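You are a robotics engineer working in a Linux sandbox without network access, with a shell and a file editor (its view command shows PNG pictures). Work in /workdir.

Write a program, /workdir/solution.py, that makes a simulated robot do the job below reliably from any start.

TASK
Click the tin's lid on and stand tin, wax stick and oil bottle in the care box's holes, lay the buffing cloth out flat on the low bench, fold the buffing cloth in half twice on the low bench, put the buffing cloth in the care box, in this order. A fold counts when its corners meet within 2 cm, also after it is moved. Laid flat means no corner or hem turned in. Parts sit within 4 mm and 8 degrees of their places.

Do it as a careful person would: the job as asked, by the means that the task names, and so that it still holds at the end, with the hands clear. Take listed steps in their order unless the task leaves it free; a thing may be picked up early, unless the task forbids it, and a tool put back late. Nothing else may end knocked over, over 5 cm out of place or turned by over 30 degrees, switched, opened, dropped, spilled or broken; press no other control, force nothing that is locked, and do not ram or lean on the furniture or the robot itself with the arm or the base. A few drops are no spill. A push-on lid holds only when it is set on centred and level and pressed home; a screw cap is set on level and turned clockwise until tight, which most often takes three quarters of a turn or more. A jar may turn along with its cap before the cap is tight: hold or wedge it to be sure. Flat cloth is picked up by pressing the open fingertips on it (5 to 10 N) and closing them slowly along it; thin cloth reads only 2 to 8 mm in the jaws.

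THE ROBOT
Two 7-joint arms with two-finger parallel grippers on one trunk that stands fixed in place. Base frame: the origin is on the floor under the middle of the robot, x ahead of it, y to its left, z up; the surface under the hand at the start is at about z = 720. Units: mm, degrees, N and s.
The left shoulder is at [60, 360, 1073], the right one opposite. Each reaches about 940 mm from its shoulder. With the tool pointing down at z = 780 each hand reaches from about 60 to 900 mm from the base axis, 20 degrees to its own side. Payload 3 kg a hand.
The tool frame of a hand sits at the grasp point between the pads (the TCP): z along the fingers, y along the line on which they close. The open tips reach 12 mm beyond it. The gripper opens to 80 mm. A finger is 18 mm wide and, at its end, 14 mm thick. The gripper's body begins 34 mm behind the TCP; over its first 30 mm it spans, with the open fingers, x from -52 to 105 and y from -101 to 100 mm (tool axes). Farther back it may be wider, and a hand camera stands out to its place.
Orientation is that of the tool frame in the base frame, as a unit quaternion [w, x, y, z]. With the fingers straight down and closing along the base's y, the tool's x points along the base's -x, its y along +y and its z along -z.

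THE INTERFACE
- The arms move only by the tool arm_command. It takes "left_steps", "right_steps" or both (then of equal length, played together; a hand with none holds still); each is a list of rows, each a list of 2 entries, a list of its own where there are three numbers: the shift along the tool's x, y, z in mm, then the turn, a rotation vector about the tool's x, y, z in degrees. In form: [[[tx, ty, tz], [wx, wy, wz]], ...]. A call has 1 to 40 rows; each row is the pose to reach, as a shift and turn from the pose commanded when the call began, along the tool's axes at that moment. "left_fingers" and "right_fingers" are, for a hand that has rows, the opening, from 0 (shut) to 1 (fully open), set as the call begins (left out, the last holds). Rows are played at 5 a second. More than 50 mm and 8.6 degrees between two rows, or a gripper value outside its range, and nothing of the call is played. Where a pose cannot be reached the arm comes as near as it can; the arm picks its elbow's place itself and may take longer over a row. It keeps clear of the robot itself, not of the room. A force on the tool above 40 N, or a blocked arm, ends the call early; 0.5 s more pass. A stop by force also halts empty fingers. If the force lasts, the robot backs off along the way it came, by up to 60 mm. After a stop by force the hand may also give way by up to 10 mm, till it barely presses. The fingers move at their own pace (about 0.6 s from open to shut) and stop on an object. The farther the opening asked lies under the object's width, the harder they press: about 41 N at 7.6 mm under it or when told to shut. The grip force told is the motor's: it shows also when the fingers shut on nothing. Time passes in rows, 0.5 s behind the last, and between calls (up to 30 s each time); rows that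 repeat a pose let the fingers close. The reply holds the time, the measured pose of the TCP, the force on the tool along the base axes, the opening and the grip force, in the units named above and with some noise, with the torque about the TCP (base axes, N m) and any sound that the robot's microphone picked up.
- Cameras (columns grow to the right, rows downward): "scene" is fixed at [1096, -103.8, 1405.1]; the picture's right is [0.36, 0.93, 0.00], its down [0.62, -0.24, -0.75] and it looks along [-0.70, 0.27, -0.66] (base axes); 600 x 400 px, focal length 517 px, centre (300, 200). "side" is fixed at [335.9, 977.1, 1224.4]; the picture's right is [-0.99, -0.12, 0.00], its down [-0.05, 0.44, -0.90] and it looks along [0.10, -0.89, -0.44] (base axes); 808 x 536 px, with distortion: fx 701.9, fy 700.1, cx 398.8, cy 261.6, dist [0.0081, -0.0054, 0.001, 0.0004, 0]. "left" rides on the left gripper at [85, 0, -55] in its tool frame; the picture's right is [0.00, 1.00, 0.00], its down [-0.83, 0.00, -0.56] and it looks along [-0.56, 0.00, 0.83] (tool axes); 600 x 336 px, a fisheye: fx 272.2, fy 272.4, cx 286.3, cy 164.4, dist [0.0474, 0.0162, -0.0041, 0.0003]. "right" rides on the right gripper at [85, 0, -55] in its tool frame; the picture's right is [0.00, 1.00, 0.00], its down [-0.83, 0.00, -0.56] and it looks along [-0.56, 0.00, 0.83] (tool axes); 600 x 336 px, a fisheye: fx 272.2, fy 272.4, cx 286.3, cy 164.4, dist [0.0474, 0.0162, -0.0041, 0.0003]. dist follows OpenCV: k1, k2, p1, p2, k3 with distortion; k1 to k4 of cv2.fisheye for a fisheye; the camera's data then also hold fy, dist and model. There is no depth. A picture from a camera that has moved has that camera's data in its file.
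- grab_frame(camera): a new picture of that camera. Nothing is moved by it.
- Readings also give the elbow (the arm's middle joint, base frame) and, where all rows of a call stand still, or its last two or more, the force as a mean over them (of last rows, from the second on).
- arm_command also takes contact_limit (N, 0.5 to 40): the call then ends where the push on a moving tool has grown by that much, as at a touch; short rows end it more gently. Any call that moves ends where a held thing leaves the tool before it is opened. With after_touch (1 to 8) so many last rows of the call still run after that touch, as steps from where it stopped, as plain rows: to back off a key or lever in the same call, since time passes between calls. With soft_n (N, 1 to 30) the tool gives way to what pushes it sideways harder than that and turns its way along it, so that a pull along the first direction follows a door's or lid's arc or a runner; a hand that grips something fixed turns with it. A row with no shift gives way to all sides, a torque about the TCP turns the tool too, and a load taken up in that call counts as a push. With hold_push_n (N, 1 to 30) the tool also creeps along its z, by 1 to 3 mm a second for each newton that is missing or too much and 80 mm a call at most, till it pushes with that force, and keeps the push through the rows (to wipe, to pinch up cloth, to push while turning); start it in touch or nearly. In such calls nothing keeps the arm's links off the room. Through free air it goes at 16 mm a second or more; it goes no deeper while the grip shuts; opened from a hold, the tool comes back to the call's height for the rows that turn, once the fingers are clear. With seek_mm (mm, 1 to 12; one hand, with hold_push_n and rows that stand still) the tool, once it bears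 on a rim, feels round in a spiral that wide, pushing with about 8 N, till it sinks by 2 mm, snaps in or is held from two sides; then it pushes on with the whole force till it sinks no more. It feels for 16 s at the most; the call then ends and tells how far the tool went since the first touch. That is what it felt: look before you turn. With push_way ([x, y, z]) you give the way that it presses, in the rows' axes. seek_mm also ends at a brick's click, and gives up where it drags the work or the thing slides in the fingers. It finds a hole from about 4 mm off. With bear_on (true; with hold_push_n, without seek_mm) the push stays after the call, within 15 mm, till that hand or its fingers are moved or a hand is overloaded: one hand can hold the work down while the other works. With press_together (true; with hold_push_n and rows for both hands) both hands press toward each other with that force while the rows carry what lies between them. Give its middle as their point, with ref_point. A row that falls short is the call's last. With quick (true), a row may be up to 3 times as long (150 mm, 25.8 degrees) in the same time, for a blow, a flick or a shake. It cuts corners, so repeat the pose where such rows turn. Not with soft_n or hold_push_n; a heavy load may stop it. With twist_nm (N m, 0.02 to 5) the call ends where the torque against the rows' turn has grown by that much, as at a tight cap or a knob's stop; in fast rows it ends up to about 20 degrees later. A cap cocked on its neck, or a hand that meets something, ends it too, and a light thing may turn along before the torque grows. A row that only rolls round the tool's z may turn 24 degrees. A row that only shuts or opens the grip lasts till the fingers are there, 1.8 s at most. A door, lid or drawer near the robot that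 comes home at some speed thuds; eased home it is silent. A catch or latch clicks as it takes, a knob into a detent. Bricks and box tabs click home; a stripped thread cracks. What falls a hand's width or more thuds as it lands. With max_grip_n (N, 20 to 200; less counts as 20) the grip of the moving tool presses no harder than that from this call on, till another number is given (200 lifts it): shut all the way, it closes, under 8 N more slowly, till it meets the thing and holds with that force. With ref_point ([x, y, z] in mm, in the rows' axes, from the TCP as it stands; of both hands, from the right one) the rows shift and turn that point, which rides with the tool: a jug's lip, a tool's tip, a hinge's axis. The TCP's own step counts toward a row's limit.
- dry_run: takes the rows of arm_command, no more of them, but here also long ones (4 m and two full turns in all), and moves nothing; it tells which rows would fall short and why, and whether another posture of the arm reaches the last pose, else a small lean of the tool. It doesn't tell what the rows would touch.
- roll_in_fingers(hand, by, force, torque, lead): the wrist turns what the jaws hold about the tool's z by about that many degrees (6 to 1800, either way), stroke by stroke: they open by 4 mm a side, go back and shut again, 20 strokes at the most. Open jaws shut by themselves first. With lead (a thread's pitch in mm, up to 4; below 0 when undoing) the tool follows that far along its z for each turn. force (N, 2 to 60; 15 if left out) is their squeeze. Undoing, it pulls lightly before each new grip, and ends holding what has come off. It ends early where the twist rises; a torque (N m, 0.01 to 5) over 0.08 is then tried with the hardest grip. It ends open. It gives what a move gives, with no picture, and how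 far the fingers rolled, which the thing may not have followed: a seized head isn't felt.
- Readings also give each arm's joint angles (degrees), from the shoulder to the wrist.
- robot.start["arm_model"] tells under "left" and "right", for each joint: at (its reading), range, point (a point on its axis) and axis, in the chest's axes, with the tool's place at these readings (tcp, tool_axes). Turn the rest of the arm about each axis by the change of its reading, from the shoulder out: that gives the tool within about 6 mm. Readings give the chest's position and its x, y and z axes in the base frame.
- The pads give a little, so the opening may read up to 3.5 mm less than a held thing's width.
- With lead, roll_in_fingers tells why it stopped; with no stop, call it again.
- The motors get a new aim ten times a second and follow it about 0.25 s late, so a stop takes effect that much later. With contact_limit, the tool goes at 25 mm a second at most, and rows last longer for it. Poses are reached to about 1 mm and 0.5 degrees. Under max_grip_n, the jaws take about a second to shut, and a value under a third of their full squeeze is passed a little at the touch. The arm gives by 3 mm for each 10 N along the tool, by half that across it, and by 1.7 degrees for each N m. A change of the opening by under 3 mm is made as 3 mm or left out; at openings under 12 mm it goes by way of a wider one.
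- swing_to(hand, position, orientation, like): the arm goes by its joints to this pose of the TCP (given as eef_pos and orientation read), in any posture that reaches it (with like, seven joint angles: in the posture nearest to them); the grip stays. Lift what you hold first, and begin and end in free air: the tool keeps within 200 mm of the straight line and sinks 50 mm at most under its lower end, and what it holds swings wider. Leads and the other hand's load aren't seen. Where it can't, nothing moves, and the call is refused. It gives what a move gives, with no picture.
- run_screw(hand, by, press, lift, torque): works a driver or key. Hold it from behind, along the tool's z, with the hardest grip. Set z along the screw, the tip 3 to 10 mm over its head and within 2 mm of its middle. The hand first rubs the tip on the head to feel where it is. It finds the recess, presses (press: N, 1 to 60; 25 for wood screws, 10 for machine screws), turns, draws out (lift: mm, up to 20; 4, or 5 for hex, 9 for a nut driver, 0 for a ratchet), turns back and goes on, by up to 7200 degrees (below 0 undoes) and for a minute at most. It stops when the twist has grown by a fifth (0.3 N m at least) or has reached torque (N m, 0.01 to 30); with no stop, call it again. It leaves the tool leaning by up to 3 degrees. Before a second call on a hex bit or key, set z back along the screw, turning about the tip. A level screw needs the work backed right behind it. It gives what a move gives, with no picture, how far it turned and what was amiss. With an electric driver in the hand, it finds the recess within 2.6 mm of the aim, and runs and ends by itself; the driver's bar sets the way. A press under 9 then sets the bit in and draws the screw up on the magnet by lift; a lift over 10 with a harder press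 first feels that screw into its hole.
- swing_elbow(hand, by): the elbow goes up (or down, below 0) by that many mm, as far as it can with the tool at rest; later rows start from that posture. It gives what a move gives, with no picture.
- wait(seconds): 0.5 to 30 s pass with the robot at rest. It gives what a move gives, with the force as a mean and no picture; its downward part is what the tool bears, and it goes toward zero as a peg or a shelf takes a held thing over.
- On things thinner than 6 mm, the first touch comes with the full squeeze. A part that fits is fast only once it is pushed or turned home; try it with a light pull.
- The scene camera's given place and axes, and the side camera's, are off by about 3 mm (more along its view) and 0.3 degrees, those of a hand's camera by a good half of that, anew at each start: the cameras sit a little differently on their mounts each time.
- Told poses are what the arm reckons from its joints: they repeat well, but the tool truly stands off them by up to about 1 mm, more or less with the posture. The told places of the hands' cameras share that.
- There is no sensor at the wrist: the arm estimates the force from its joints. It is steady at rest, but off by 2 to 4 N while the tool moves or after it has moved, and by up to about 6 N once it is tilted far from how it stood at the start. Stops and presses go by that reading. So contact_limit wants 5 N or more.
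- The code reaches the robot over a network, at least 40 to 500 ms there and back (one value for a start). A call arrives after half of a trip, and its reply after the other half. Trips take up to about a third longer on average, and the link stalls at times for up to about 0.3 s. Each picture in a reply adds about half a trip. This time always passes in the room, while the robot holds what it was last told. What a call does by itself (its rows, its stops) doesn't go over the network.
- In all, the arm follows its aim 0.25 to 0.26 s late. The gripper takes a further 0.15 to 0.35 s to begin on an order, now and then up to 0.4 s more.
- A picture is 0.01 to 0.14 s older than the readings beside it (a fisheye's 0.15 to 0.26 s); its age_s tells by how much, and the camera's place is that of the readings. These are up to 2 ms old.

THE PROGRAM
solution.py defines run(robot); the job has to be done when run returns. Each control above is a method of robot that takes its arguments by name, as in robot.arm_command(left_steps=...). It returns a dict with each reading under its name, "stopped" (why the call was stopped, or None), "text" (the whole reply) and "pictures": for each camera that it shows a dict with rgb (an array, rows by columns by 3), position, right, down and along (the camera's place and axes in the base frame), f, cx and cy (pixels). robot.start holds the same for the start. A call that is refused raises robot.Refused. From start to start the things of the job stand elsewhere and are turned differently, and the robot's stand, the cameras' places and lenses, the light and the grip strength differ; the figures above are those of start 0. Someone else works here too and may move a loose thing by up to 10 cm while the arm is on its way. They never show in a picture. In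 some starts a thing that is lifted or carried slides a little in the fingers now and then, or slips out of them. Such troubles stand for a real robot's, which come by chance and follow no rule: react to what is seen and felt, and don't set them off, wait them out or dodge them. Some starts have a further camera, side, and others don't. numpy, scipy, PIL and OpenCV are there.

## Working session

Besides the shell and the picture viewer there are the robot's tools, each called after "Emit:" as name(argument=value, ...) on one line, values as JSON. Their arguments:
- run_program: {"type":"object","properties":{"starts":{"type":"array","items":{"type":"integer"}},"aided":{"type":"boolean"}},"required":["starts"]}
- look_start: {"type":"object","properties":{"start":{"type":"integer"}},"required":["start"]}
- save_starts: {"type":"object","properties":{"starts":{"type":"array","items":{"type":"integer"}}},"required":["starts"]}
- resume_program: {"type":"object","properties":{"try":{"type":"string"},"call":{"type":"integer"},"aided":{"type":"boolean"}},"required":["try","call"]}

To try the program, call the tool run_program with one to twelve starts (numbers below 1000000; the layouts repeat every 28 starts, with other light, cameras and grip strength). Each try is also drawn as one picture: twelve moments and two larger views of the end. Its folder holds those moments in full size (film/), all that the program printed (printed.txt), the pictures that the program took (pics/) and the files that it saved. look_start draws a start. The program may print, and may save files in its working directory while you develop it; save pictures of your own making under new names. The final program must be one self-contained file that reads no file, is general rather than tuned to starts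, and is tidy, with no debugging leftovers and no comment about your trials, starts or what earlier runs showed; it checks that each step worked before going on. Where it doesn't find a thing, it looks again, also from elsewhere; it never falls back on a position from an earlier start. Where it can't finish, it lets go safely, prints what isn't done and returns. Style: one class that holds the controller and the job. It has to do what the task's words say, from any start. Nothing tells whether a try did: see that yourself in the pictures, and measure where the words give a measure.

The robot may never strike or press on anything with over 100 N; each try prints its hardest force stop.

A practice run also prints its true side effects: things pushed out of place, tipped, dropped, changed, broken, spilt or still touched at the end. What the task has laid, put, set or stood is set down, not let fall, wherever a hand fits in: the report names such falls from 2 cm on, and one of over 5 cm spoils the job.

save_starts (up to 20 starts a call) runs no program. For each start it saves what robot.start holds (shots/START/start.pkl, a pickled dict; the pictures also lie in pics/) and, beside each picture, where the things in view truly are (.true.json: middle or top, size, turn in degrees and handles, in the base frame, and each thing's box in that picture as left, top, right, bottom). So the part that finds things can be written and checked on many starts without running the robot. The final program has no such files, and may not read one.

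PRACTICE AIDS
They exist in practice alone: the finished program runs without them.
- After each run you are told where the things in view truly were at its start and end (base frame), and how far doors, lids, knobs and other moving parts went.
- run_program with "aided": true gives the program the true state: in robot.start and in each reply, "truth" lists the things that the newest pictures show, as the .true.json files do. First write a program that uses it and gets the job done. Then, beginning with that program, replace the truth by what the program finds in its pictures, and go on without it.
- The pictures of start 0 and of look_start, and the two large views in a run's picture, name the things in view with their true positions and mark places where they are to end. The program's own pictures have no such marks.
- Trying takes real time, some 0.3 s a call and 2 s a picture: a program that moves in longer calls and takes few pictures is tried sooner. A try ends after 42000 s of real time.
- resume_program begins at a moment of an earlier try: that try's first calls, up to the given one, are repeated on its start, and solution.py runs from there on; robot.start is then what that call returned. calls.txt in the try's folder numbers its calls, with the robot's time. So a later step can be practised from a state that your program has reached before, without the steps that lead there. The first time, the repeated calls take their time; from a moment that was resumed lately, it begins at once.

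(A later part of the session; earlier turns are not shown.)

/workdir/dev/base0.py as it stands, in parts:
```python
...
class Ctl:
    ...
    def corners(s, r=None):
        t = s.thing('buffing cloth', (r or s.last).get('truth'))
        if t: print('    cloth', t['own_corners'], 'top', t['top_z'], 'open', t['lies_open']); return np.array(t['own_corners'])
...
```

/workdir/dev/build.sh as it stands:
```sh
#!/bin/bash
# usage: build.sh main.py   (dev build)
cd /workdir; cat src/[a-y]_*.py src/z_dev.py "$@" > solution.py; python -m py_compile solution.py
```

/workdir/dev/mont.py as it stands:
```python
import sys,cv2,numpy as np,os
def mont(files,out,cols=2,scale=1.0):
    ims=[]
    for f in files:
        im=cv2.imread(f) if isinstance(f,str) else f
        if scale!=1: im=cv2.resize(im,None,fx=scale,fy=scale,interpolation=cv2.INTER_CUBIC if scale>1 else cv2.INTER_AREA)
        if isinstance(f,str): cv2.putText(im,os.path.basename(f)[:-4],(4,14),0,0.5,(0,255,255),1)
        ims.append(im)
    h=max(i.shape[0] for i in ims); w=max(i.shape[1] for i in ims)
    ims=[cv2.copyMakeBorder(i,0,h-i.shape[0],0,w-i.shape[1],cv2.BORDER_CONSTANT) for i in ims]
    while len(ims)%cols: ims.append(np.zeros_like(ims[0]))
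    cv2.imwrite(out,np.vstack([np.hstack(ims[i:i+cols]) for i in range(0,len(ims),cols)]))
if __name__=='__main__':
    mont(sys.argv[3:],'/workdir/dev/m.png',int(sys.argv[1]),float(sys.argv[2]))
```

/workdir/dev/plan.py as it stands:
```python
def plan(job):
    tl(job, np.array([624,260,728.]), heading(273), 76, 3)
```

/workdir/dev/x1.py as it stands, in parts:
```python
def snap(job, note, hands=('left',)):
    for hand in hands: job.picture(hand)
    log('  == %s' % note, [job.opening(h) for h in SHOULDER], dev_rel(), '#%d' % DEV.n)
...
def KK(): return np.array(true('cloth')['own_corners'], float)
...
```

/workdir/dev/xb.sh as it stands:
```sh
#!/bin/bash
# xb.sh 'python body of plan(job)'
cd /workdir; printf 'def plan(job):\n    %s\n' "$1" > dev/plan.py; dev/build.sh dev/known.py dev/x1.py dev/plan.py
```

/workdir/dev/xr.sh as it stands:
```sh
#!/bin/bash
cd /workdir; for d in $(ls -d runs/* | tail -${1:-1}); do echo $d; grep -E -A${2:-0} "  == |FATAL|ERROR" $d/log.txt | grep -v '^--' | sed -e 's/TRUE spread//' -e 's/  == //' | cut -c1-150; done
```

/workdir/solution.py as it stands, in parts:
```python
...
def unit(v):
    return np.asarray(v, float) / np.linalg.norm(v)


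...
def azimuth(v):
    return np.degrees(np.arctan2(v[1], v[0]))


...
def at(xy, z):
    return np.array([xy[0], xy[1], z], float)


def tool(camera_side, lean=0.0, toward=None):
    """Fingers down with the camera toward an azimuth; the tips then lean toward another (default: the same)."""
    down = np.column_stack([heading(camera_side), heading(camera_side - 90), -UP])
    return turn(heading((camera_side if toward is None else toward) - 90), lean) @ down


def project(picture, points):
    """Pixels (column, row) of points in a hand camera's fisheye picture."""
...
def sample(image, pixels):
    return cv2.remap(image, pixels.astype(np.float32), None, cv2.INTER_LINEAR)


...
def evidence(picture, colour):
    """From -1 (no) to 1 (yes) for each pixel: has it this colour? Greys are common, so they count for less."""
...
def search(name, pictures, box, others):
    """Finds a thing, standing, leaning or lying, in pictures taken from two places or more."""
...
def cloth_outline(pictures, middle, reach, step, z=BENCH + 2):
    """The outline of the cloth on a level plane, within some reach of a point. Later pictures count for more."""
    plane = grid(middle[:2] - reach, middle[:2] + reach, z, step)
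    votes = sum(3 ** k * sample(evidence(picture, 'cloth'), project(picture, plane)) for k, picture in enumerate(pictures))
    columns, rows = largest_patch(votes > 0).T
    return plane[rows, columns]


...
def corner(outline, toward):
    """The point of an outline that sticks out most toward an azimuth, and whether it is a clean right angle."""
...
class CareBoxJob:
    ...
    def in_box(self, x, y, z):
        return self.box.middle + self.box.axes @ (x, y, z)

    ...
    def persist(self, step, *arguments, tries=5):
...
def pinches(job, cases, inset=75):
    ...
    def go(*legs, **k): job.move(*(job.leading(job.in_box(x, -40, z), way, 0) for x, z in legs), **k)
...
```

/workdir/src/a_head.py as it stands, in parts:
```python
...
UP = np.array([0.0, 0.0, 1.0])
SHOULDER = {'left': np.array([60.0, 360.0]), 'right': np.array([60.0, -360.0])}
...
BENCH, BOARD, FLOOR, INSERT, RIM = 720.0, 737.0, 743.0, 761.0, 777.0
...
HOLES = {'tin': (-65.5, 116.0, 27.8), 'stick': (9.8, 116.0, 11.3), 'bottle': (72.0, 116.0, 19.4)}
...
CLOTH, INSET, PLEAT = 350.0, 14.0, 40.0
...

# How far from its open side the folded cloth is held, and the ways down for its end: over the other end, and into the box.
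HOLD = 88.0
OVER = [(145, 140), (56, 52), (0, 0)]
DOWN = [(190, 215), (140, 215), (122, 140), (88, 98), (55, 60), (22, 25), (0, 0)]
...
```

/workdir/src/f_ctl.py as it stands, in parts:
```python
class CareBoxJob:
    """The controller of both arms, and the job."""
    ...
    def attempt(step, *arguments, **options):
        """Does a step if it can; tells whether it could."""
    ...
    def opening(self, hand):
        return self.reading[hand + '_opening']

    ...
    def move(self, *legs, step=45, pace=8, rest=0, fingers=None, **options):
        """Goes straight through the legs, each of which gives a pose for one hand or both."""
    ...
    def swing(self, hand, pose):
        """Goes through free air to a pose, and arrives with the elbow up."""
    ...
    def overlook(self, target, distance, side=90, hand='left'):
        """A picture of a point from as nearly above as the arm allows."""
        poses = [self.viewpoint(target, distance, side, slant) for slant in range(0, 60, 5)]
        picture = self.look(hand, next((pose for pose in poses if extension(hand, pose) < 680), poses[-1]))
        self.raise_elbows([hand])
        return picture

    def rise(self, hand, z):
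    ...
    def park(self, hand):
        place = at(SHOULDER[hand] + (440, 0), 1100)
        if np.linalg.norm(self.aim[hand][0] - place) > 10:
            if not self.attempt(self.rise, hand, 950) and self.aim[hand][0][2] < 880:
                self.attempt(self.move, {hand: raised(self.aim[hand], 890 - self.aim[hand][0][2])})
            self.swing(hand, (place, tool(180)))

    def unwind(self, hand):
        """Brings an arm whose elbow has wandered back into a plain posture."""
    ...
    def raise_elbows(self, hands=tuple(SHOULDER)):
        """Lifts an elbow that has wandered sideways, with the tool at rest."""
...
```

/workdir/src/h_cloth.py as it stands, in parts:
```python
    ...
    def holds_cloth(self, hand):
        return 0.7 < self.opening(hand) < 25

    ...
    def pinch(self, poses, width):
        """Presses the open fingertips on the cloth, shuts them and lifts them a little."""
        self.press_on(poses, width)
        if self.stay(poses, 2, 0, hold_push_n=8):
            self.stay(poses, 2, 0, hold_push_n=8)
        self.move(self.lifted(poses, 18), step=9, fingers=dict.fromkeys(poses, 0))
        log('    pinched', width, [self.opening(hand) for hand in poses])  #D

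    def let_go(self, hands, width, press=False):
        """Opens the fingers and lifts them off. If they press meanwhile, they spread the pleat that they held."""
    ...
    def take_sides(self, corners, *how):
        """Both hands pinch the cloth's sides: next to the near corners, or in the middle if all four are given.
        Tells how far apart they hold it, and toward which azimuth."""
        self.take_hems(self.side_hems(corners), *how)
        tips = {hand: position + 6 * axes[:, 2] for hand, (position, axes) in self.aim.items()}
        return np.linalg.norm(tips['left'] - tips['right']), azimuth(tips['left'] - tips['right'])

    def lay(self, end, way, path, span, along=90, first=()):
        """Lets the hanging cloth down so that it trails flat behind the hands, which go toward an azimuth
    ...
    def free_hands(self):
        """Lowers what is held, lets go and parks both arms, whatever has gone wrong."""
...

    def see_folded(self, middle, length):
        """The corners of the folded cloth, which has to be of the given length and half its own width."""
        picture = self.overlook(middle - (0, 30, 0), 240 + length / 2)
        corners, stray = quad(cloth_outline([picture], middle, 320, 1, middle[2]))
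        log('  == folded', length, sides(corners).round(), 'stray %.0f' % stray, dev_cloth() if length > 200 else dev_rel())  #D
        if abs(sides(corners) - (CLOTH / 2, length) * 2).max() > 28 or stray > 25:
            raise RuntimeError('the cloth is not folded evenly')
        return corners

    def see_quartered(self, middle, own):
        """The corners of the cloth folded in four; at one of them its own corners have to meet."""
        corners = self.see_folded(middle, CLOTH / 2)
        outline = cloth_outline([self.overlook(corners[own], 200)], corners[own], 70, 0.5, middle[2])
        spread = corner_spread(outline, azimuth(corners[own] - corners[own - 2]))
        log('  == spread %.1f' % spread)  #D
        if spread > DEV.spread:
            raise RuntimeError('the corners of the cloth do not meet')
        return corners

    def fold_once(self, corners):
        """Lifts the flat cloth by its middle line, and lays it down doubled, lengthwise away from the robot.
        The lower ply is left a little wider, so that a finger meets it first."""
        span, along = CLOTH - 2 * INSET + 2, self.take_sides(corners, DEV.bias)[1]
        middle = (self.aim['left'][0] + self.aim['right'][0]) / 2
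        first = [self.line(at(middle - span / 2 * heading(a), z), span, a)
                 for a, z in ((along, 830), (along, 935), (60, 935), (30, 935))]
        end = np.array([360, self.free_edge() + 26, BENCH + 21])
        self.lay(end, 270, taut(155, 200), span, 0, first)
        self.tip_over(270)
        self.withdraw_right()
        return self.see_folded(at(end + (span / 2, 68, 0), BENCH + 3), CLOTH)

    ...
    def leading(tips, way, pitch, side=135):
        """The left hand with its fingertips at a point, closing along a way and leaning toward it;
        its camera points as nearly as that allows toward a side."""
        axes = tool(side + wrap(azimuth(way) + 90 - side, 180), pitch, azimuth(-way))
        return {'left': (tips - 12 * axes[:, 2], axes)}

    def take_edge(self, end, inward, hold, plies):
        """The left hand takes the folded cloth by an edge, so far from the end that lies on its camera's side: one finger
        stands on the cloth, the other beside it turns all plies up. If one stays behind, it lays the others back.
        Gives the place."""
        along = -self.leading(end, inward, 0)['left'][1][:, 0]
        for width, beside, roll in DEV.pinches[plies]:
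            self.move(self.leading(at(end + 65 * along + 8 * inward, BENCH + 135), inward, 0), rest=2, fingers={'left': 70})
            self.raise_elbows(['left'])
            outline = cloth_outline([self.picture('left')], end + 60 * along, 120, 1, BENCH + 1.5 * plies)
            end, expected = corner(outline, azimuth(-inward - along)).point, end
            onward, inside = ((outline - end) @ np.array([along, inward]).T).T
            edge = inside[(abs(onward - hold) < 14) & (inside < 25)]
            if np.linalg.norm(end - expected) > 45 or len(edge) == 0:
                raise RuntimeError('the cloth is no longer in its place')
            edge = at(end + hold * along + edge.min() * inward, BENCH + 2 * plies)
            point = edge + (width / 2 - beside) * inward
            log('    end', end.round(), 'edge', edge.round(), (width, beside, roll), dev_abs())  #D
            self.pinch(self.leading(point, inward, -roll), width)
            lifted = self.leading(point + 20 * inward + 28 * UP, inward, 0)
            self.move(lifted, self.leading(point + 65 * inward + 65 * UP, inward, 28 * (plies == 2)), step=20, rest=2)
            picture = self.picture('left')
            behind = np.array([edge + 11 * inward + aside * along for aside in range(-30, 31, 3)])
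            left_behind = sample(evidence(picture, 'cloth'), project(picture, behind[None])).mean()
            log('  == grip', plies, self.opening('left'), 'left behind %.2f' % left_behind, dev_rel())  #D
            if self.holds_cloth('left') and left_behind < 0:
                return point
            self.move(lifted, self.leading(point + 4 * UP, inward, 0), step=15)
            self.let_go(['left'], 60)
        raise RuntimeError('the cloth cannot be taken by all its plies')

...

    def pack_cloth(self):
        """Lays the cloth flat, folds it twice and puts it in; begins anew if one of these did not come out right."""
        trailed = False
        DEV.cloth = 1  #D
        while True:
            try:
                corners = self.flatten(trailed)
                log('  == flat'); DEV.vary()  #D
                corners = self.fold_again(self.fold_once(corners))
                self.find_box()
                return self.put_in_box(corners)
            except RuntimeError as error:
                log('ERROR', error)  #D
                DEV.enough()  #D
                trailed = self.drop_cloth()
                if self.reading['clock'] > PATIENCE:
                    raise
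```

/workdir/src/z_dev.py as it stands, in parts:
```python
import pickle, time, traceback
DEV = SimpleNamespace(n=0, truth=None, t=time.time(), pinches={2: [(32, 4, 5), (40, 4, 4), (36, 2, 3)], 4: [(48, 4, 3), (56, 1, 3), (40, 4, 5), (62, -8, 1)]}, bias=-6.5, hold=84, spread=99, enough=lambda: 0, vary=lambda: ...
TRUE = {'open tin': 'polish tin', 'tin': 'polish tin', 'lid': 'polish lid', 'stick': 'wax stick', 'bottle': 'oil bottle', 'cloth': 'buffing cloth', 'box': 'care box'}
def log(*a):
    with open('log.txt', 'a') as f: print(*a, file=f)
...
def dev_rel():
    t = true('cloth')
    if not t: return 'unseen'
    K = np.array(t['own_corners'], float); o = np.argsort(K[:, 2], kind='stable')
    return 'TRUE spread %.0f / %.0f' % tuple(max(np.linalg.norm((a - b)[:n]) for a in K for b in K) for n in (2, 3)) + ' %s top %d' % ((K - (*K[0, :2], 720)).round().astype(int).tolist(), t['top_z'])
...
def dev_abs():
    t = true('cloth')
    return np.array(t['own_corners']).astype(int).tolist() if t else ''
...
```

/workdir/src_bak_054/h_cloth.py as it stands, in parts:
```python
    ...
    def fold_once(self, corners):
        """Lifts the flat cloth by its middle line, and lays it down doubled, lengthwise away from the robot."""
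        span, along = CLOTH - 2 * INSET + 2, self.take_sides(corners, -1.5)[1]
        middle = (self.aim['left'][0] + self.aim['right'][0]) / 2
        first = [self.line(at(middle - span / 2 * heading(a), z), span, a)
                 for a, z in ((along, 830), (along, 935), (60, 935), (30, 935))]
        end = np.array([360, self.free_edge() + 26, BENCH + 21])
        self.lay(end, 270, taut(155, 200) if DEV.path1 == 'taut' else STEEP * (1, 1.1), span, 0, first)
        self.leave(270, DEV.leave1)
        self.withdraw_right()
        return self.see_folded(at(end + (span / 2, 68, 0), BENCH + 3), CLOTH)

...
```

```bash
cd /workdir; python - <<'E'
import re
p='/workdir/src/h_cloth.py'; s=open(p).read()
a=s.index("    def take_edge("); b=s.index("    def pack_cloth(")
s=s[:a]+'''    def ply_stays(self, edge, inward):
        """Whether cloth still lies where a lifted edge lay."""
        picture = self.picture('left')
        behind = np.array([edge + 11 * inward + aside * np.cross(inward, UP) for aside in range(-30, 31, 3)])
        seen = sample(evidence(picture, 'cloth'), project(picture, behind[None])).mean()
        log('  == left behind %.2f' % seen, dev_rel())  #D
        return seen >= 0

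    def take_edge(self, end, inward, plies):
        """The left hand takes the folded cloth by the middle of an edge, whose end on the camera's side is given.
        One finger stands on the cloth, and the other sweeps the plies up from beside it. If a ply stays behind,
        the others are laid back and it tries again. Gives the place."""
        along = -self.leading(end, inward, 0)['left'][1][:, 0]
        for width, beside, roll in DEV.pinches[plies]:
            self.move(self.leading(at(end + 65 * along + 8 * inward, BENCH + 135), inward, 0), rest=2, fingers={'left': 70})
            self.raise_elbows(['left'])
            outline = cloth_outline([self.picture('left')], end + 60 * along, 120, 1, BENCH + 1.5 * plies)
            end, expected = corner(outline, azimuth(-inward - along)).point, end
            onward, inside = ((outline - end) @ np.array([along, inward]).T).T
            edge = inside[(abs(onward - HOLD) < 14) & (inside < 25)]
            if np.linalg.norm(end - expected) > 45 or len(edge) == 0:
                raise RuntimeError('the cloth is no longer in its place')
            edge = at(end + HOLD * along + edge.min() * inward, BENCH + 2 * plies)
            point = edge + (width / 2 - beside) * inward
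            log('    end', end.round(), 'edge', edge.round(), (width, beside, roll), dev_abs())  #D
            self.pinch(self.leading(point, inward, -roll), width)
            self.picture('left'); log('  == grip', plies, width, self.opening('left'), dev_rel())  #D
            if self.opening('left') > THICKNESS[plies]:
                lifted = self.leading(point + 20 * inward + 32 * UP, inward, 0)
                self.move(lifted, self.leading(point + 65 * inward + 65 * UP, inward, 28 * (plies == 2)), step=20, rest=2)
                if self.holds_cloth('left') and not (plies == 2 and self.ply_stays(edge, inward)):
                    return point
                self.move(lifted, step=15)
            self.move(self.leading(point + 4 * UP, inward, 0), step=15)
            self.let_go(['left'], 64)
        raise RuntimeError('the cloth cannot be taken by all its plies')

    def lay_edge(self, end, way, path, width):
        """The left hand lets the held edge down along a path, and lets go."""
        self.move(*(self.leading(end + above * UP - before * way, way, 0) for above, before in path), step=20, rest=1)
        if not self.holds_cloth('left'):
            raise RuntimeError('the cloth has slipped out')
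        self.picture('left'); log('  == over', dev_rel())  #D
        self.let_go(['left'], width)

    def fold_again(self, corners):
        """Carries the near end of the halved cloth over, and lays it on the far one."""
        way = unit(corners[2] - corners[1] + corners[3] - corners[0])
        far = corner(cloth_outline([self.overlook(corners[2], 200)], corners[2], 90, 0.5), azimuth(way) + 45).point
        log('    far', far.round(), corners[2].round(), dev_abs())  #D
        start = self.take_edge(corners[1], way, 2)
        self.move(self.leading(start + 160 * way + 155 * UP, way, 6), step=20)
        end = at(far - 9 * way + (HOLD - 3) * np.cross(way, UP), BENCH + 14)
        self.lay_edge(end, way, OVER, 36)
        return self.see_quartered(at(end - 78 * way, BENCH + 4), 2)

    def put_in_box(self, corners):
        """Takes the folded cloth by its open side, and draws it in over the near wall of the box, which keeps it flat."""
        self.swing('right', (at(SHOULDER['right'] + (300, -330), 1100), tool(180)))
        self.unwind('left')
        inward = unit(corners[0] - corners[1] + corners[3] - corners[2])
        self.move({'left': (at(corners[1], 900), tool(180))})
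        start = self.take_edge(corners[1], inward, 4) + 95 * inward
        way, end = self.box.axes[:, 0], self.in_box(32, -45, FLOOR + 11)
        self.move(self.leading(start + 170 * UP, inward, 0), self.leading(at(start, 1020), inward, 0),
                  self.leading(at(end - DOWN[0][1] * way, 1020), way, 0), step=35, rest=2)
        self.raise_elbows(['left'])
        self.picture('left'); log('  == hanging', dev_rel())  #D
        self.lay_edge(end, way, DOWN, 70)
        return self.see_quartered(self.in_box(0, -39, FLOOR + 4), 3, 40)

'''+s[b:]
s=s.replace('''    def see_folded(self, middle, length):''','''    def see_folded(self, middle, length, allowed=25):''').replace("> 28 or stray > 25:","> 28 or stray > allowed:")
s=s.replace('''    def see_quartered(self, middle, own):''','''    def see_quartered(self, middle, own, allowed=25):''').replace("corners = self.see_folded(middle, CLOTH / 2)\n","corners = self.see_folded(middle, CLOTH / 2, allowed)\n")
s=s.replace('''lengthwise away from the robot.
        The lower ply is left a little wider, so that a finger meets it first."""''','''lengthwise away from the robot."""''').replace("self.take_sides(corners, DEV.bias)[1]","self.take_sides(corners, 0)[1]")
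open(p,'w').write(s)
p='/workdir/src/a_head.py'; s=open(p).read()
s=re.sub(r"DOWN = .*","DOWN = [(162, 183), (112, 183), (99, 113), (72, 79), (45, 49), (18, 21), (0, 0)]\n\n# What the jaws read at the least on an edge of two plies, and on a pleat of four.\nTHICKNESS = {2: 2.05, 4: 5.0}",s)
s=s.replace("# How far from its open side the folded cloth is held, and the ways down for its end: over the other end, and into the box.","# How far along an edge the folded cloth is held, and the ways down for that edge: onto the other end, and into the box.")
open(p,'w').write(s)
p='/workdir/src/f_ctl.py'; s=open(p).read()
s=s.replace('''        self.raise_elbows([hand])
        return picture
''','''        if abs(self.reading[hand + '_joint angles'][2]) < 45 or self.aim[hand][0][2] < 940 or self.load:
            self.raise_elbows([hand])
        else:
            self.attempt(self.swing, hand, self.aim[hand])
        return picture
''')
open(p,'w').write(s)
p='/workdir/src/z_dev.py'; s=open(p).read()
s=s.replace("4: [(48, 4, 3), (56, 1, 3), (40, 4, 5), (62, -8, 1)]}, bias=-6.5, hold=84,","4: [(76, 3, 2.5), (78, 3, 2), (76, -10, 1.5)]},")
open(p,'w').write(s)
E
cat > dev/c7.py <<'E'


def run(robot):
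    import os, re
    m = re.search(r'start(\d+)', os.getcwd()); v = int(m.group(1)) if m else 0
    DEV.k = STARTS.index(v) if v in STARTS else v
    def vary():
        DEV.k += 1
        DEV.pinches[2] = [((32, 4, 5), (40, 3, 4))[DEV.k % 2], (44, 3, 3.5), (36, 2, 4)]
        log('  == variant', DEV.pinches[2][0])
    def enough():
        if time.time() - DEV.t > LIMIT: raise TimeoutError('time')
    DEV.enough, DEV.vary = enough, vary
    job = CareBoxJob(robot)
    try:
        job.persist(job.take_stock)
        job.persist(job.close_tin)
        for name in HOLES: job.persist(job.stow, name)
        log('  == rigid done')
    except Exception as e:
        log('FATAL', traceback.format_exc()[-500:])
        job.load = None; job.attempt(job.recover)
    try:
        for _ in range(9):
            job.pack_cloth(); log('  == boxed')
            if time.time() - DEV.t > LIMIT - 1500: break
            job.park('right')
    except TimeoutError:
        log('FATAL time')
    except Exception as e:
        log('FATAL', traceback.format_exc()[-600:])
    job.free_hands()
STARTS = [225, 227, 228, 230, 232, 234, 235, 238, 239, 241, 244, 247]
LIMIT = 8400
E
dev/build.sh dev/c7.py; python - <<'E'
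print([s%28 for s in [225, 227, 228, 230, 232, 234, 235, 238, 239, 241, 244, 247]])
E
python -m pyflakes solution.py 2>&1 | head; sed -n 1,80p dev/fake2.py | cut -c1-200
```

```text
[1, 3, 4, 6, 8, 10, 11, 14, 15, 17, 20, 23]
python3.13: No module named pyflakes
import sys,pickle,json,glob,copy,os; sys.path[:0]=['/workdir','/workdir/dev']
import numpy as np
from kin import L,Rr,Rot
import solution as S
from types import SimpleNamespace as NS
AZ={2:95,7:90,12:90,19:178,22:180,24:90,4:92,23:205,3:-172,20:172}
class Fake:
    class Refused(Exception): pass
    def __init__(s,n):
        s.start=pickle.load(open(f'/workdir/shots/{n}/start.pkl','rb')); th={}
        for f in glob.glob(f'/workdir/shots/{n}/pics/*.true.json'):
            for t in json.load(open(f))['things']:
                if 'centre' in t: th[t['name']]=t
        s.th=th; s.start['truth']=list(th.values())
        s.obj={}
        for k in ('open tin','lid','stick','bottle'):
            t=th[S.TRUE[k]]; s.obj[k]=NS(middle=np.array(t['centre']),axes=S.turn(S.UP,AZ[n])@S.turn((0,1,0),t['tilt']) if t['tilt'] else S.turn(S.UP,t['yaw']),match=0.9,score=1)
        s.box=NS(middle=S.at(th['care box']['centre'],0),axes=np.eye(3))
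        S.spot_box=lambda p:s.box; S.fit_box=lambda v,b:(s.box,np.zeros(2),.8)
        S.search=lambda name,*a:copy.deepcopy(s.obj.get(name)); S.matcher=lambda name,*a,**k:name; S.climb=lambda name,*a,**k:copy.deepcopy(s.obj[name])
        S.dev_picture=lambda *a:None
        s.arm={'left':L,'right':Rr}; s.q={h:np.array(s.start[h+'_joint angles']) for h in s.arm}
        s.c={h:s.arm[h].fk(s.q[h])[:2] for h in s.arm}; s.t=0; s.op={h:80 for h in s.arm}; s.held={}
    def reply(s,stopped=None):
        r={k:v for k,v in s.start.items() if k!='arm_model'}; r['heard']='snap' if 'tin' in s.obj else None; r['clock']=round(s.t,1); r['pictures']={}; r['stopped']=stopped
        for h in s.arm:
            p,R,_,_=s.arm[h].fk(s.q[h]); x,y,z,w=Rot.from_matrix(R).as_quat()
            r[h+'_eef_pos']=p.tolist(); r[h+'_orientation']=[w,x,y,z]; r[h+'_joint angles']=s.q[h].tolist(); r[h+'_opening']=s.op[h]
        return r
    def arm_command(s,**k):
        stop=None; short={}
        for h in s.arm:
            if h+'_fingers' in k:
                w=80*k[h+'_fingers']
                if w==0:
                    s.op[h]=s.op[h] if h in s.held else 4
                    for n,o in s.obj.items():
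                        if np.linalg.norm(o.middle-s.c[h][0])<35 and h not in s.held:
                            s.held[h]=(n,(o.middle-s.c[h][0])@s.c[h][1],s.c[h][1].T@o.axes); s.op[h]=2*S.radius(n)-1
                else:
                    s.op[h]=w
                    if h in s.held:
                        o=s.obj[s.held.pop(h)[0]]
                        if S.tilt(o)<40: o.axes=S.turn(S.UP,S.azimuth(o.axes[:,0]))
            if h+'_steps' in k:
                p0,R0=s.c[h]; rows=k[h+'_steps']; assert len(rows)<=40; prev=(p0,R0)
                for t,w in rows:
                    p=p0+R0@np.array(t); R=R0@Rot.from_rotvec(w,degrees=True).as_matrix()
                    assert np.linalg.norm(p-prev[0])<=(150 if k.get("quick") else 50.01) and S.angle_between(R,prev[1])<=8.6,(np.linalg.norm(p-prev[0]),S.angle_between(R,prev[1]))
                    prev=(p,R); s.q[h],e,a=s.arm[h].ik(p,R,s.q[h],it=25); s.c[h]=s.arm[h].fk(s.q[h])[:2]
                    if e+3*a>4: print('short',h,round(e+3*a),p.round(),s.q[h].round()); short={h+' hand out of reach':1}; break
                    if h in s.held:
                        n,m,a=s.held[h]; o=s.obj[n]; o.middle=p+R@m; o.axes=R@a; X=S.outside(n,o)
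                        if 'contact_limit' in k:
                            if n=='lid' and o.middle[2]<s.obj['open tin'].middle[2]+16:
                                s.obj['tin']=s.obj.pop('open tin'); del s.obj['lid']; s.held[h]=('tin',m+(0,0,12),a); stop='touch'; break
                            if (X[:,2]-S.terrain(s.box,X)).min()<0.5: stop='touch'; break
        s.t+=len(rows)/5+0.7
        return dict(s.reply(stop),**short)
    def dry_run(s,**k):
        for h in s.arm:
            if h+'_steps' in k:
                p0,R0=s.c[h]; q=s.q[h]; assert len(k[h+'_steps'])<=40
                for i,(t,w) in enumerate(k[h+'_steps']):
                    p=p0+R0@np.array(t); R=R0@Rot.from_rotvec(w,degrees=True).as_matrix()
                    q,e,a=s.arm[h].ik(p,R,q,it=30)
                    if e+3*a>2: return {h+' hand would fall short':f'row {i} {e:.0f} {a:.0f} {q.round()}'}
        return {}
    def swing_to(s,hand,position,orientation,like):
        w,x,y,z=orientation; s.q[hand],e,a=s.arm[hand].ik(np.array(position),Rot.from_quat([x,y,z,w]).as_matrix(),like); assert e<1
        s.c[hand]=s.arm[hand].fk(s.q[hand])[:2]; s.t+=2.5; return s.reply()
    def swing_elbow(s,hand,by):
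        q=s.q[hand].copy()
        for k in range(12):
            q2=q.copy(); q2[2]-=np.clip(q[2],-6,6); q2[0]+=np.clip(q[2],-6,6)*0.5; q2,e,a=s.arm[hand].ik(*s.c[hand],q2,it=25)
            if e+3*a<1: q=q2
        s.q[hand]=q; s.t+=2; return s.reply()
    def grab_frame(s,camera):
        s.t+=0.3
        return {'pictures':{camera:dict(s.start['pictures'][camera])},'truth':s.start['truth']}
```

```bash
cd /workdir; cat > dev/names.py <<'E'
import ast,builtins,sys,symtable
src=open('/workdir/solution.py').read(); top=symtable.symtable(src,'s','exec')
known={s.get_name() for s in top.get_symbols() if s.is_assigned() or s.is_imported() or s.is_namespace()}|set(dir(builtins))
used=set()
def walk(t):
    for s in t.get_symbols():
        if s.is_global() and s.is_referenced():
            used.add(s.get_name())
            if s.get_name() not in known: print('undefined',s.get_name(),'in',t.get_name())
    for c in t.get_children(): walk(c)
walk(top)
tree=ast.parse(src); cls=[n for n in tree.body if isinstance(n,ast.ClassDef)][0]
meth={n.name for n in cls.body if isinstance(n,ast.FunctionDef)}
attrs={n.attr for n in ast.walk(cls) if isinstance(n,ast.Attribute) and isinstance(n.value,ast.Name) and n.value.id=='self'}
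sto={n.attr for n in ast.walk(cls) if isinstance(n,ast.Attribute) and isinstance(n.ctx,ast.Store)}
print('missing attrs',attrs-meth-sto,'unused methods',meth-attrs-{'__init__','do'})
print('unused globals',{s.get_name() for s in top.get_symbols() if (s.is_assigned() or s.is_imported() or s.is_namespace())}-used)
E
python dev/names.py; dev/xb.sh 'job.picture("left"); c = job.see_quartered(at(KK().mean(0) - (80, 80, 0), BENCH + 4), 2); job.find_box(); job.put_in_box(c)'
```

```text
missing attrs set() unused methods set()
unused globals {'run'}
```

Emit:
resume_program(try="039_start213", call=222, aided=true)

```text
start 213: the program ran to its end; ended at 416 s after 32 calls; force stops 0; side effects: none; picture: runs/061_start213/film.png
truly, at the start (base frame, mm): polish tin middle [407.0, 68.0, 754.0], turned -90.0 degrees; wax stick middle [545.0, 38.0, 768.0], turned -82.0 degrees; oil bottle middle [600.0, 38.0, 783.0], turned -90.0 degrees; polish lid middle [488.0, 38.0, 743.0], turned -90.0 degrees; buffing cloth middle [485.0, 270.0, 738.0], its own corners [[451.0, 365.0, 721.0], [489.0, 250.0, 721.0], [615.0, 134.0, 721.0], [400.0, 308.0, 721.0]], 27% lying open; low bench top [633.0, 240.0, 720.0], turned -90.0 degrees; care box top [500.0, -219.0, 743.0], turned -90.0 degrees; care box middle [500.0, -180.0, 757.0], turned -90.0 degrees; care kit board middle [500.0, -130.0, 735.0], turned -90.0 degrees; folded orange t-shirt middle [520.0, 711.0, 749.0], turned -89.0 degrees; folded orange t-shirt middle [526.0, 703.0, 729.0], turned -91.0 degrees
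truly, at the end (base frame, mm): polish tin middle [434.0, -64.0, 760.0], turned 159.0 degrees; wax stick middle [510.0, -64.0, 774.0], turned -90.0 degrees; oil bottle middle [572.0, -64.0, 789.0], turned -90.0 degrees; polish lid middle [434.0, -64.0, 775.0], turned -106.0 degrees; buffing cloth middle [485.0, -222.0, 759.0], its own corners [[563.0, -305.0, 745.0], [578.0, -297.0, 756.0], [487.0, -233.0, 750.0], [566.0, -300.0, 744.0]], 21% lying open; low bench top [633.0, 240.0, 720.0], turned -90.0 degrees; care box top [500.0, -220.0, 743.0], turned -90.0 degrees; care box middle [500.0, -181.0, 757.0], turned -90.0 degrees; care kit board middle [500.0, -130.0, 735.0], turned -90.0 degrees
truly, parts that move: first castor wheel turns from 0 (shut) to 360 (open) degrees: -0 at the start, -0 to -0 on the way, -0 at the end
```

```bash
cd /workdir; dev/xr.sh; python dev/show.py raw 2 1.0 $(ls $(ls -d runs/* | tail -1)/p*.pkl | tail -4)
```

```text
runs/061_start213
folded 175.0 [176. 178. 168. 177.] stray 6  13 / 14 [[0, 0, 5], [-9, -7, 7], [-9, -10, 1], [-3, 0, 3]] top 739
spread 1.4
grip 4 76 7.6  16 / 16 [[0, 0, 17], [-8, -4, 23], [5, -14, 22], [-3, -2, 14]] top 767
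hanging  125 / 236 [[0, 0, 294], [-8, 8, 311], [96, 77, 111], [4, 6, 285]] top 1049
over  95 / 95 [[0, 0, 34], [-9, 9, 51], [-56, 77, 33], [2, 6, 24]] top 797
folded 175.0 [170. 148. 141. 151.] stray 20  111 / 111 [[0, 0, 25], [15, 8, 36], [-76, 72, 30], [3, 5, 24]] top 791
FATAL                                         ~~~~~~~~~~~~~~^^^
```

View /workdir/dev/m.png

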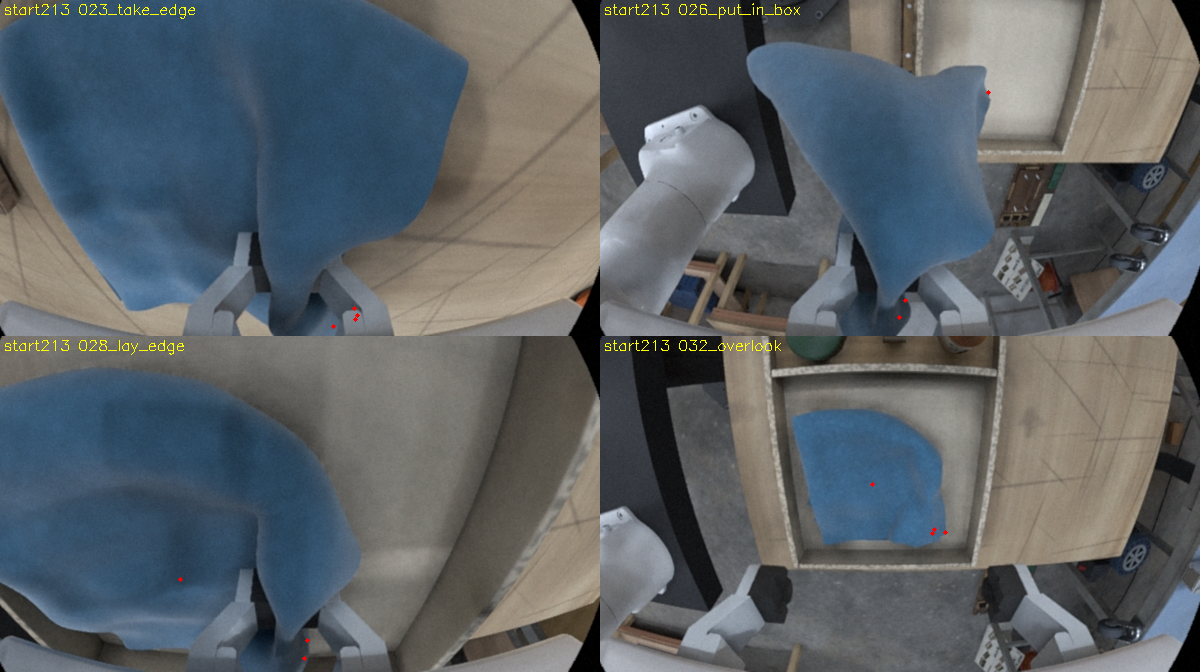

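```bash
cd /workdir; grep -E "^  #(1[6-9]|2[0-9]) l|end \[|cloth \[" runs/061_start213/log.txt | tail -16 | sed -e 's/err \[[^]]*\]//' -e 's/J \[[^]]*\]//' | cut -c1-150; ls runs/061_start213/film runs/061_start213/pics | head -40 | tr '\n' ' '
```

```text
  #16 l t=389.1 rt=54 n=8  at [531. 292. 901.]  0.2 F [-0. -1.  1.] op 79.9   
  #17 l t=390.5 rt=56 n=4  at [596. 286. 868.]  0.4 F [-1.  1.  1.] op 69.8   
     cloth [[708, 298, 725], [699, 291, 727], [699, 288, 721], [705, 298, 723]] top 739.0 open 0.26
    end [532. 292. 726.] edge [620. 296. 728.] (76, 3, 2.5) [[708, 298, 725], [699, 291, 727], [699, 288, 721], [705, 298, 723]]
  #19 l t=392.5 rt=60 n=6  at [622. 262. 743.]  0.6 F [-0. -1.  2.] op 76.0   
  #20 l t=394.2 rt=67 n=6 hold_p at [622. 261. 734.]  0.5 F [-1. -2.  5.] op 75.6   
  #21 l t=397.0 rt=84 n=2 hold_p at [623. 261. 735.]  0.6 F [-1. -1.  7.] op 7.6   
  #22 l t=398.0 rt=94 n=2  at [622. 261. 750.]  0.3 F [-2. -1. -0.] op 7.6   
     cloth [[688, 304, 737], [680, 300, 743], [693, 290, 742], [685, 302, 734]] top 767.0 open 0.22
  #24 l t=400.1 rt=122 n=7  at [624. 196. 806.]  0.4 F [-2. -0.  1.] op 7.6   
  #25 l t=405.5 rt=193 n=24  at [ 347. -226. 1031.]  0.2 F [-1. -0. -0.] op 6.1   
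     cloth [[356, -308, 1014], [348, -300, 1031], [452, -231, 831], [360, -302, 1005]] top 1049.0 open 0.12
  #27 l t=411.1 rt=264 n=24  at [ 533. -225.  767.]  0.5 F [-1.  1.  2.] op 6.1   
     cloth [[545, -308, 754], [536, -299, 771], [489, -231, 753], [547, -302, 744]] top 797.0 open 0.17
  #29 l t=413.0 rt=281 n=2  at [ 534. -226.  767.]  0.5 F [-1.  1.  2.] op 70.2   
     cloth [[563, -305, 745], [578, -297, 756], [487, -233, 750], [566, -300, 744]] top 791.0 open 0.21
runs/061_start213/film: 00_361s.png 01_361s.png 02_381s.png 03_381s.png 04_381s.png 05_381s.png 06_406s.png 07_406s.png 08_406s.png 09_406s.png 10_416s.png 11_416s.png  runs/061_start213/pics: 260_left.json 260_left.png 261_left.json 261_left.png 263_left.json 263_left.png 265_left.json 265_left.png 268_left.json 268_left.png 270_left.json 270_left.png 273_left.json 273_left.png 279_left.json 279_left.png 284_left.json 284_left.png 288_left.json 288_left.png 290_left.json 290_left.png 294_left.json 294_left.png 
```

```bash
cd /workdir; cat >> dev/x1.py <<'E'
def tl(job, point, inward, W, beside, hold=84, press=True):
    hang = 175 - (W - beside) + 19; xe = hang - 86
    job.swing('right', (at(SHOULDER['right'] + (300, -330), 1100), tool(180)))
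    start = point + 0.7 * hang * inward
    way, end = job.box.axes[:, 0], job.in_box(xe, -45 + hold - 87, FLOOR + 11); L = xe + 151
    path = [(hang + 40, L), (hang - 10, L)] + [(a * hang, b * hang) for a, b in ((.81, .93), (.59, .65), (.37, .4), (.15, .17), (0, 0))]
    job.move(job.leading(at(start, 760 + hang + 20), inward, 0), job.leading(at(start, 960), inward, 0), job.leading(at(end - L * way, 960), way, 0), step=35, rest=2)
    snap(job, 'hanging')
    job.move(*(job.leading(end + a * UP - b * way, way, 0) for a, b in path), step=20, rest=1); snap(job, 'down')
    job.let_go(['left'], 76)
    job.overlook(job.in_box(0, -40, FLOOR), 300); log('  == in box', dev_rel(), (KK() - job.box.middle).astype(int).tolist())
E
dev/xb.sh 'tr(job, 76, -17, 0, N=12)'
```

```text
(no output)
```

Emit:
resume_program(try="039_start213", call=222, aided=true)

```text
start 213: the program ran to its end; ended at 396 s after 23 calls; force stops 0; side effects: none; picture: runs/062_start213/film.png
truly, at the start (base frame, mm): polish tin middle [407.0, 68.0, 754.0], turned -90.0 degrees; wax stick middle [545.0, 38.0, 768.0], turned -82.0 degrees; oil bottle middle [600.0, 38.0, 783.0], turned -90.0 degrees; polish lid middle [488.0, 38.0, 743.0], turned -90.0 degrees; buffing cloth middle [485.0, 270.0, 738.0], its own corners [[451.0, 365.0, 721.0], [489.0, 250.0, 721.0], [615.0, 134.0, 721.0], [400.0, 308.0, 721.0]], 27% lying open; low bench top [633.0, 240.0, 720.0], turned -90.0 degrees; care box top [500.0, -219.0, 743.0], turned -90.0 degrees; care box middle [500.0, -180.0, 757.0], turned -90.0 degrees; care kit board middle [500.0, -130.0, 735.0], turned -90.0 degrees; folded orange t-shirt middle [520.0, 711.0, 749.0], turned -89.0 degrees; folded orange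 t-shirt middle [526.0, 703.0, 729.0], turned -91.0 degrees
truly, at the end (base frame, mm): polish tin middle [434.0, -64.0, 760.0], turned 159.0 degrees; wax stick middle [510.0, -64.0, 774.0], turned -90.0 degrees; oil bottle middle [572.0, -64.0, 789.0], turned -90.0 degrees; polish lid middle [434.0, -64.0, 775.0], turned -106.0 degrees; buffing cloth middle [507.0, -222.0, 752.0], its own corners [[590.0, -304.0, 744.0], [573.0, -298.0, 749.0], [557.0, -298.0, 744.0], [593.0, -292.0, 744.0]], 23% lying open; low bench top [633.0, 240.0, 720.0], turned -90.0 degrees; care box top [500.0, -220.0, 743.0], turned -90.0 degrees; care box middle [500.0, -181.0, 757.0], turned -90.0 degrees; care kit board middle [500.0, -130.0, 735.0], turned -90.0 degrees
truly, parts that move: first castor wheel turns from 0 (shut) to 360 (open) degrees: -0 at the start, -0 to -0 on the way, -0 at the end
```

```bash
cd /workdir; dev/xr.sh; python dev/show.py raw 3 0.8 $(ls $(ls -d runs/* | tail -1)/p*.pkl | tail -5)
```

```text
runs/062_start213
folded 175 [176. 178. 168. 177.] stray 6  13 / 14 [[0, 0, 5], [-9, -7, 7], [-9, -10, 1], [-3, 0, 3]] top 739
edge [626. 296. 728.] [[708, 298, 725], [699, 291, 727], [699, 288, 721], [705, 298, 723]]
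shut [7.2, 24.1]  16 / 18 [[0, 0, 5], [-6, -15, 13], [-3, -12, 2], [-1, -4, 1]] top 769 #12
lifted [7.2, 24.1]  13 / 21 [[0, 0, 75], [-7, -11, 89], [-5, -10, 74], [-4, -2, 70]] top 847 #14
hanging [6.1, 24.1]  13 / 22 [[0, 0, 214], [-7, 10, 230], [-11, 7, 216], [0, 5, 210]] top 992 #17
down [6.1, 24.1]  18 / 21 [[0, 0, 27], [-15, 6, 38], [-17, 6, 24], [1, 8, 24]] top 786 #19
in box  36 / 36 [[0, 0, 24], [-17, 6, 29], [-33, 6, 24], [3, 12, 24]] top 782 [[89, -123, 744], [72, -117, 749], [56, -117, 744], [92, -111, 744]]
```

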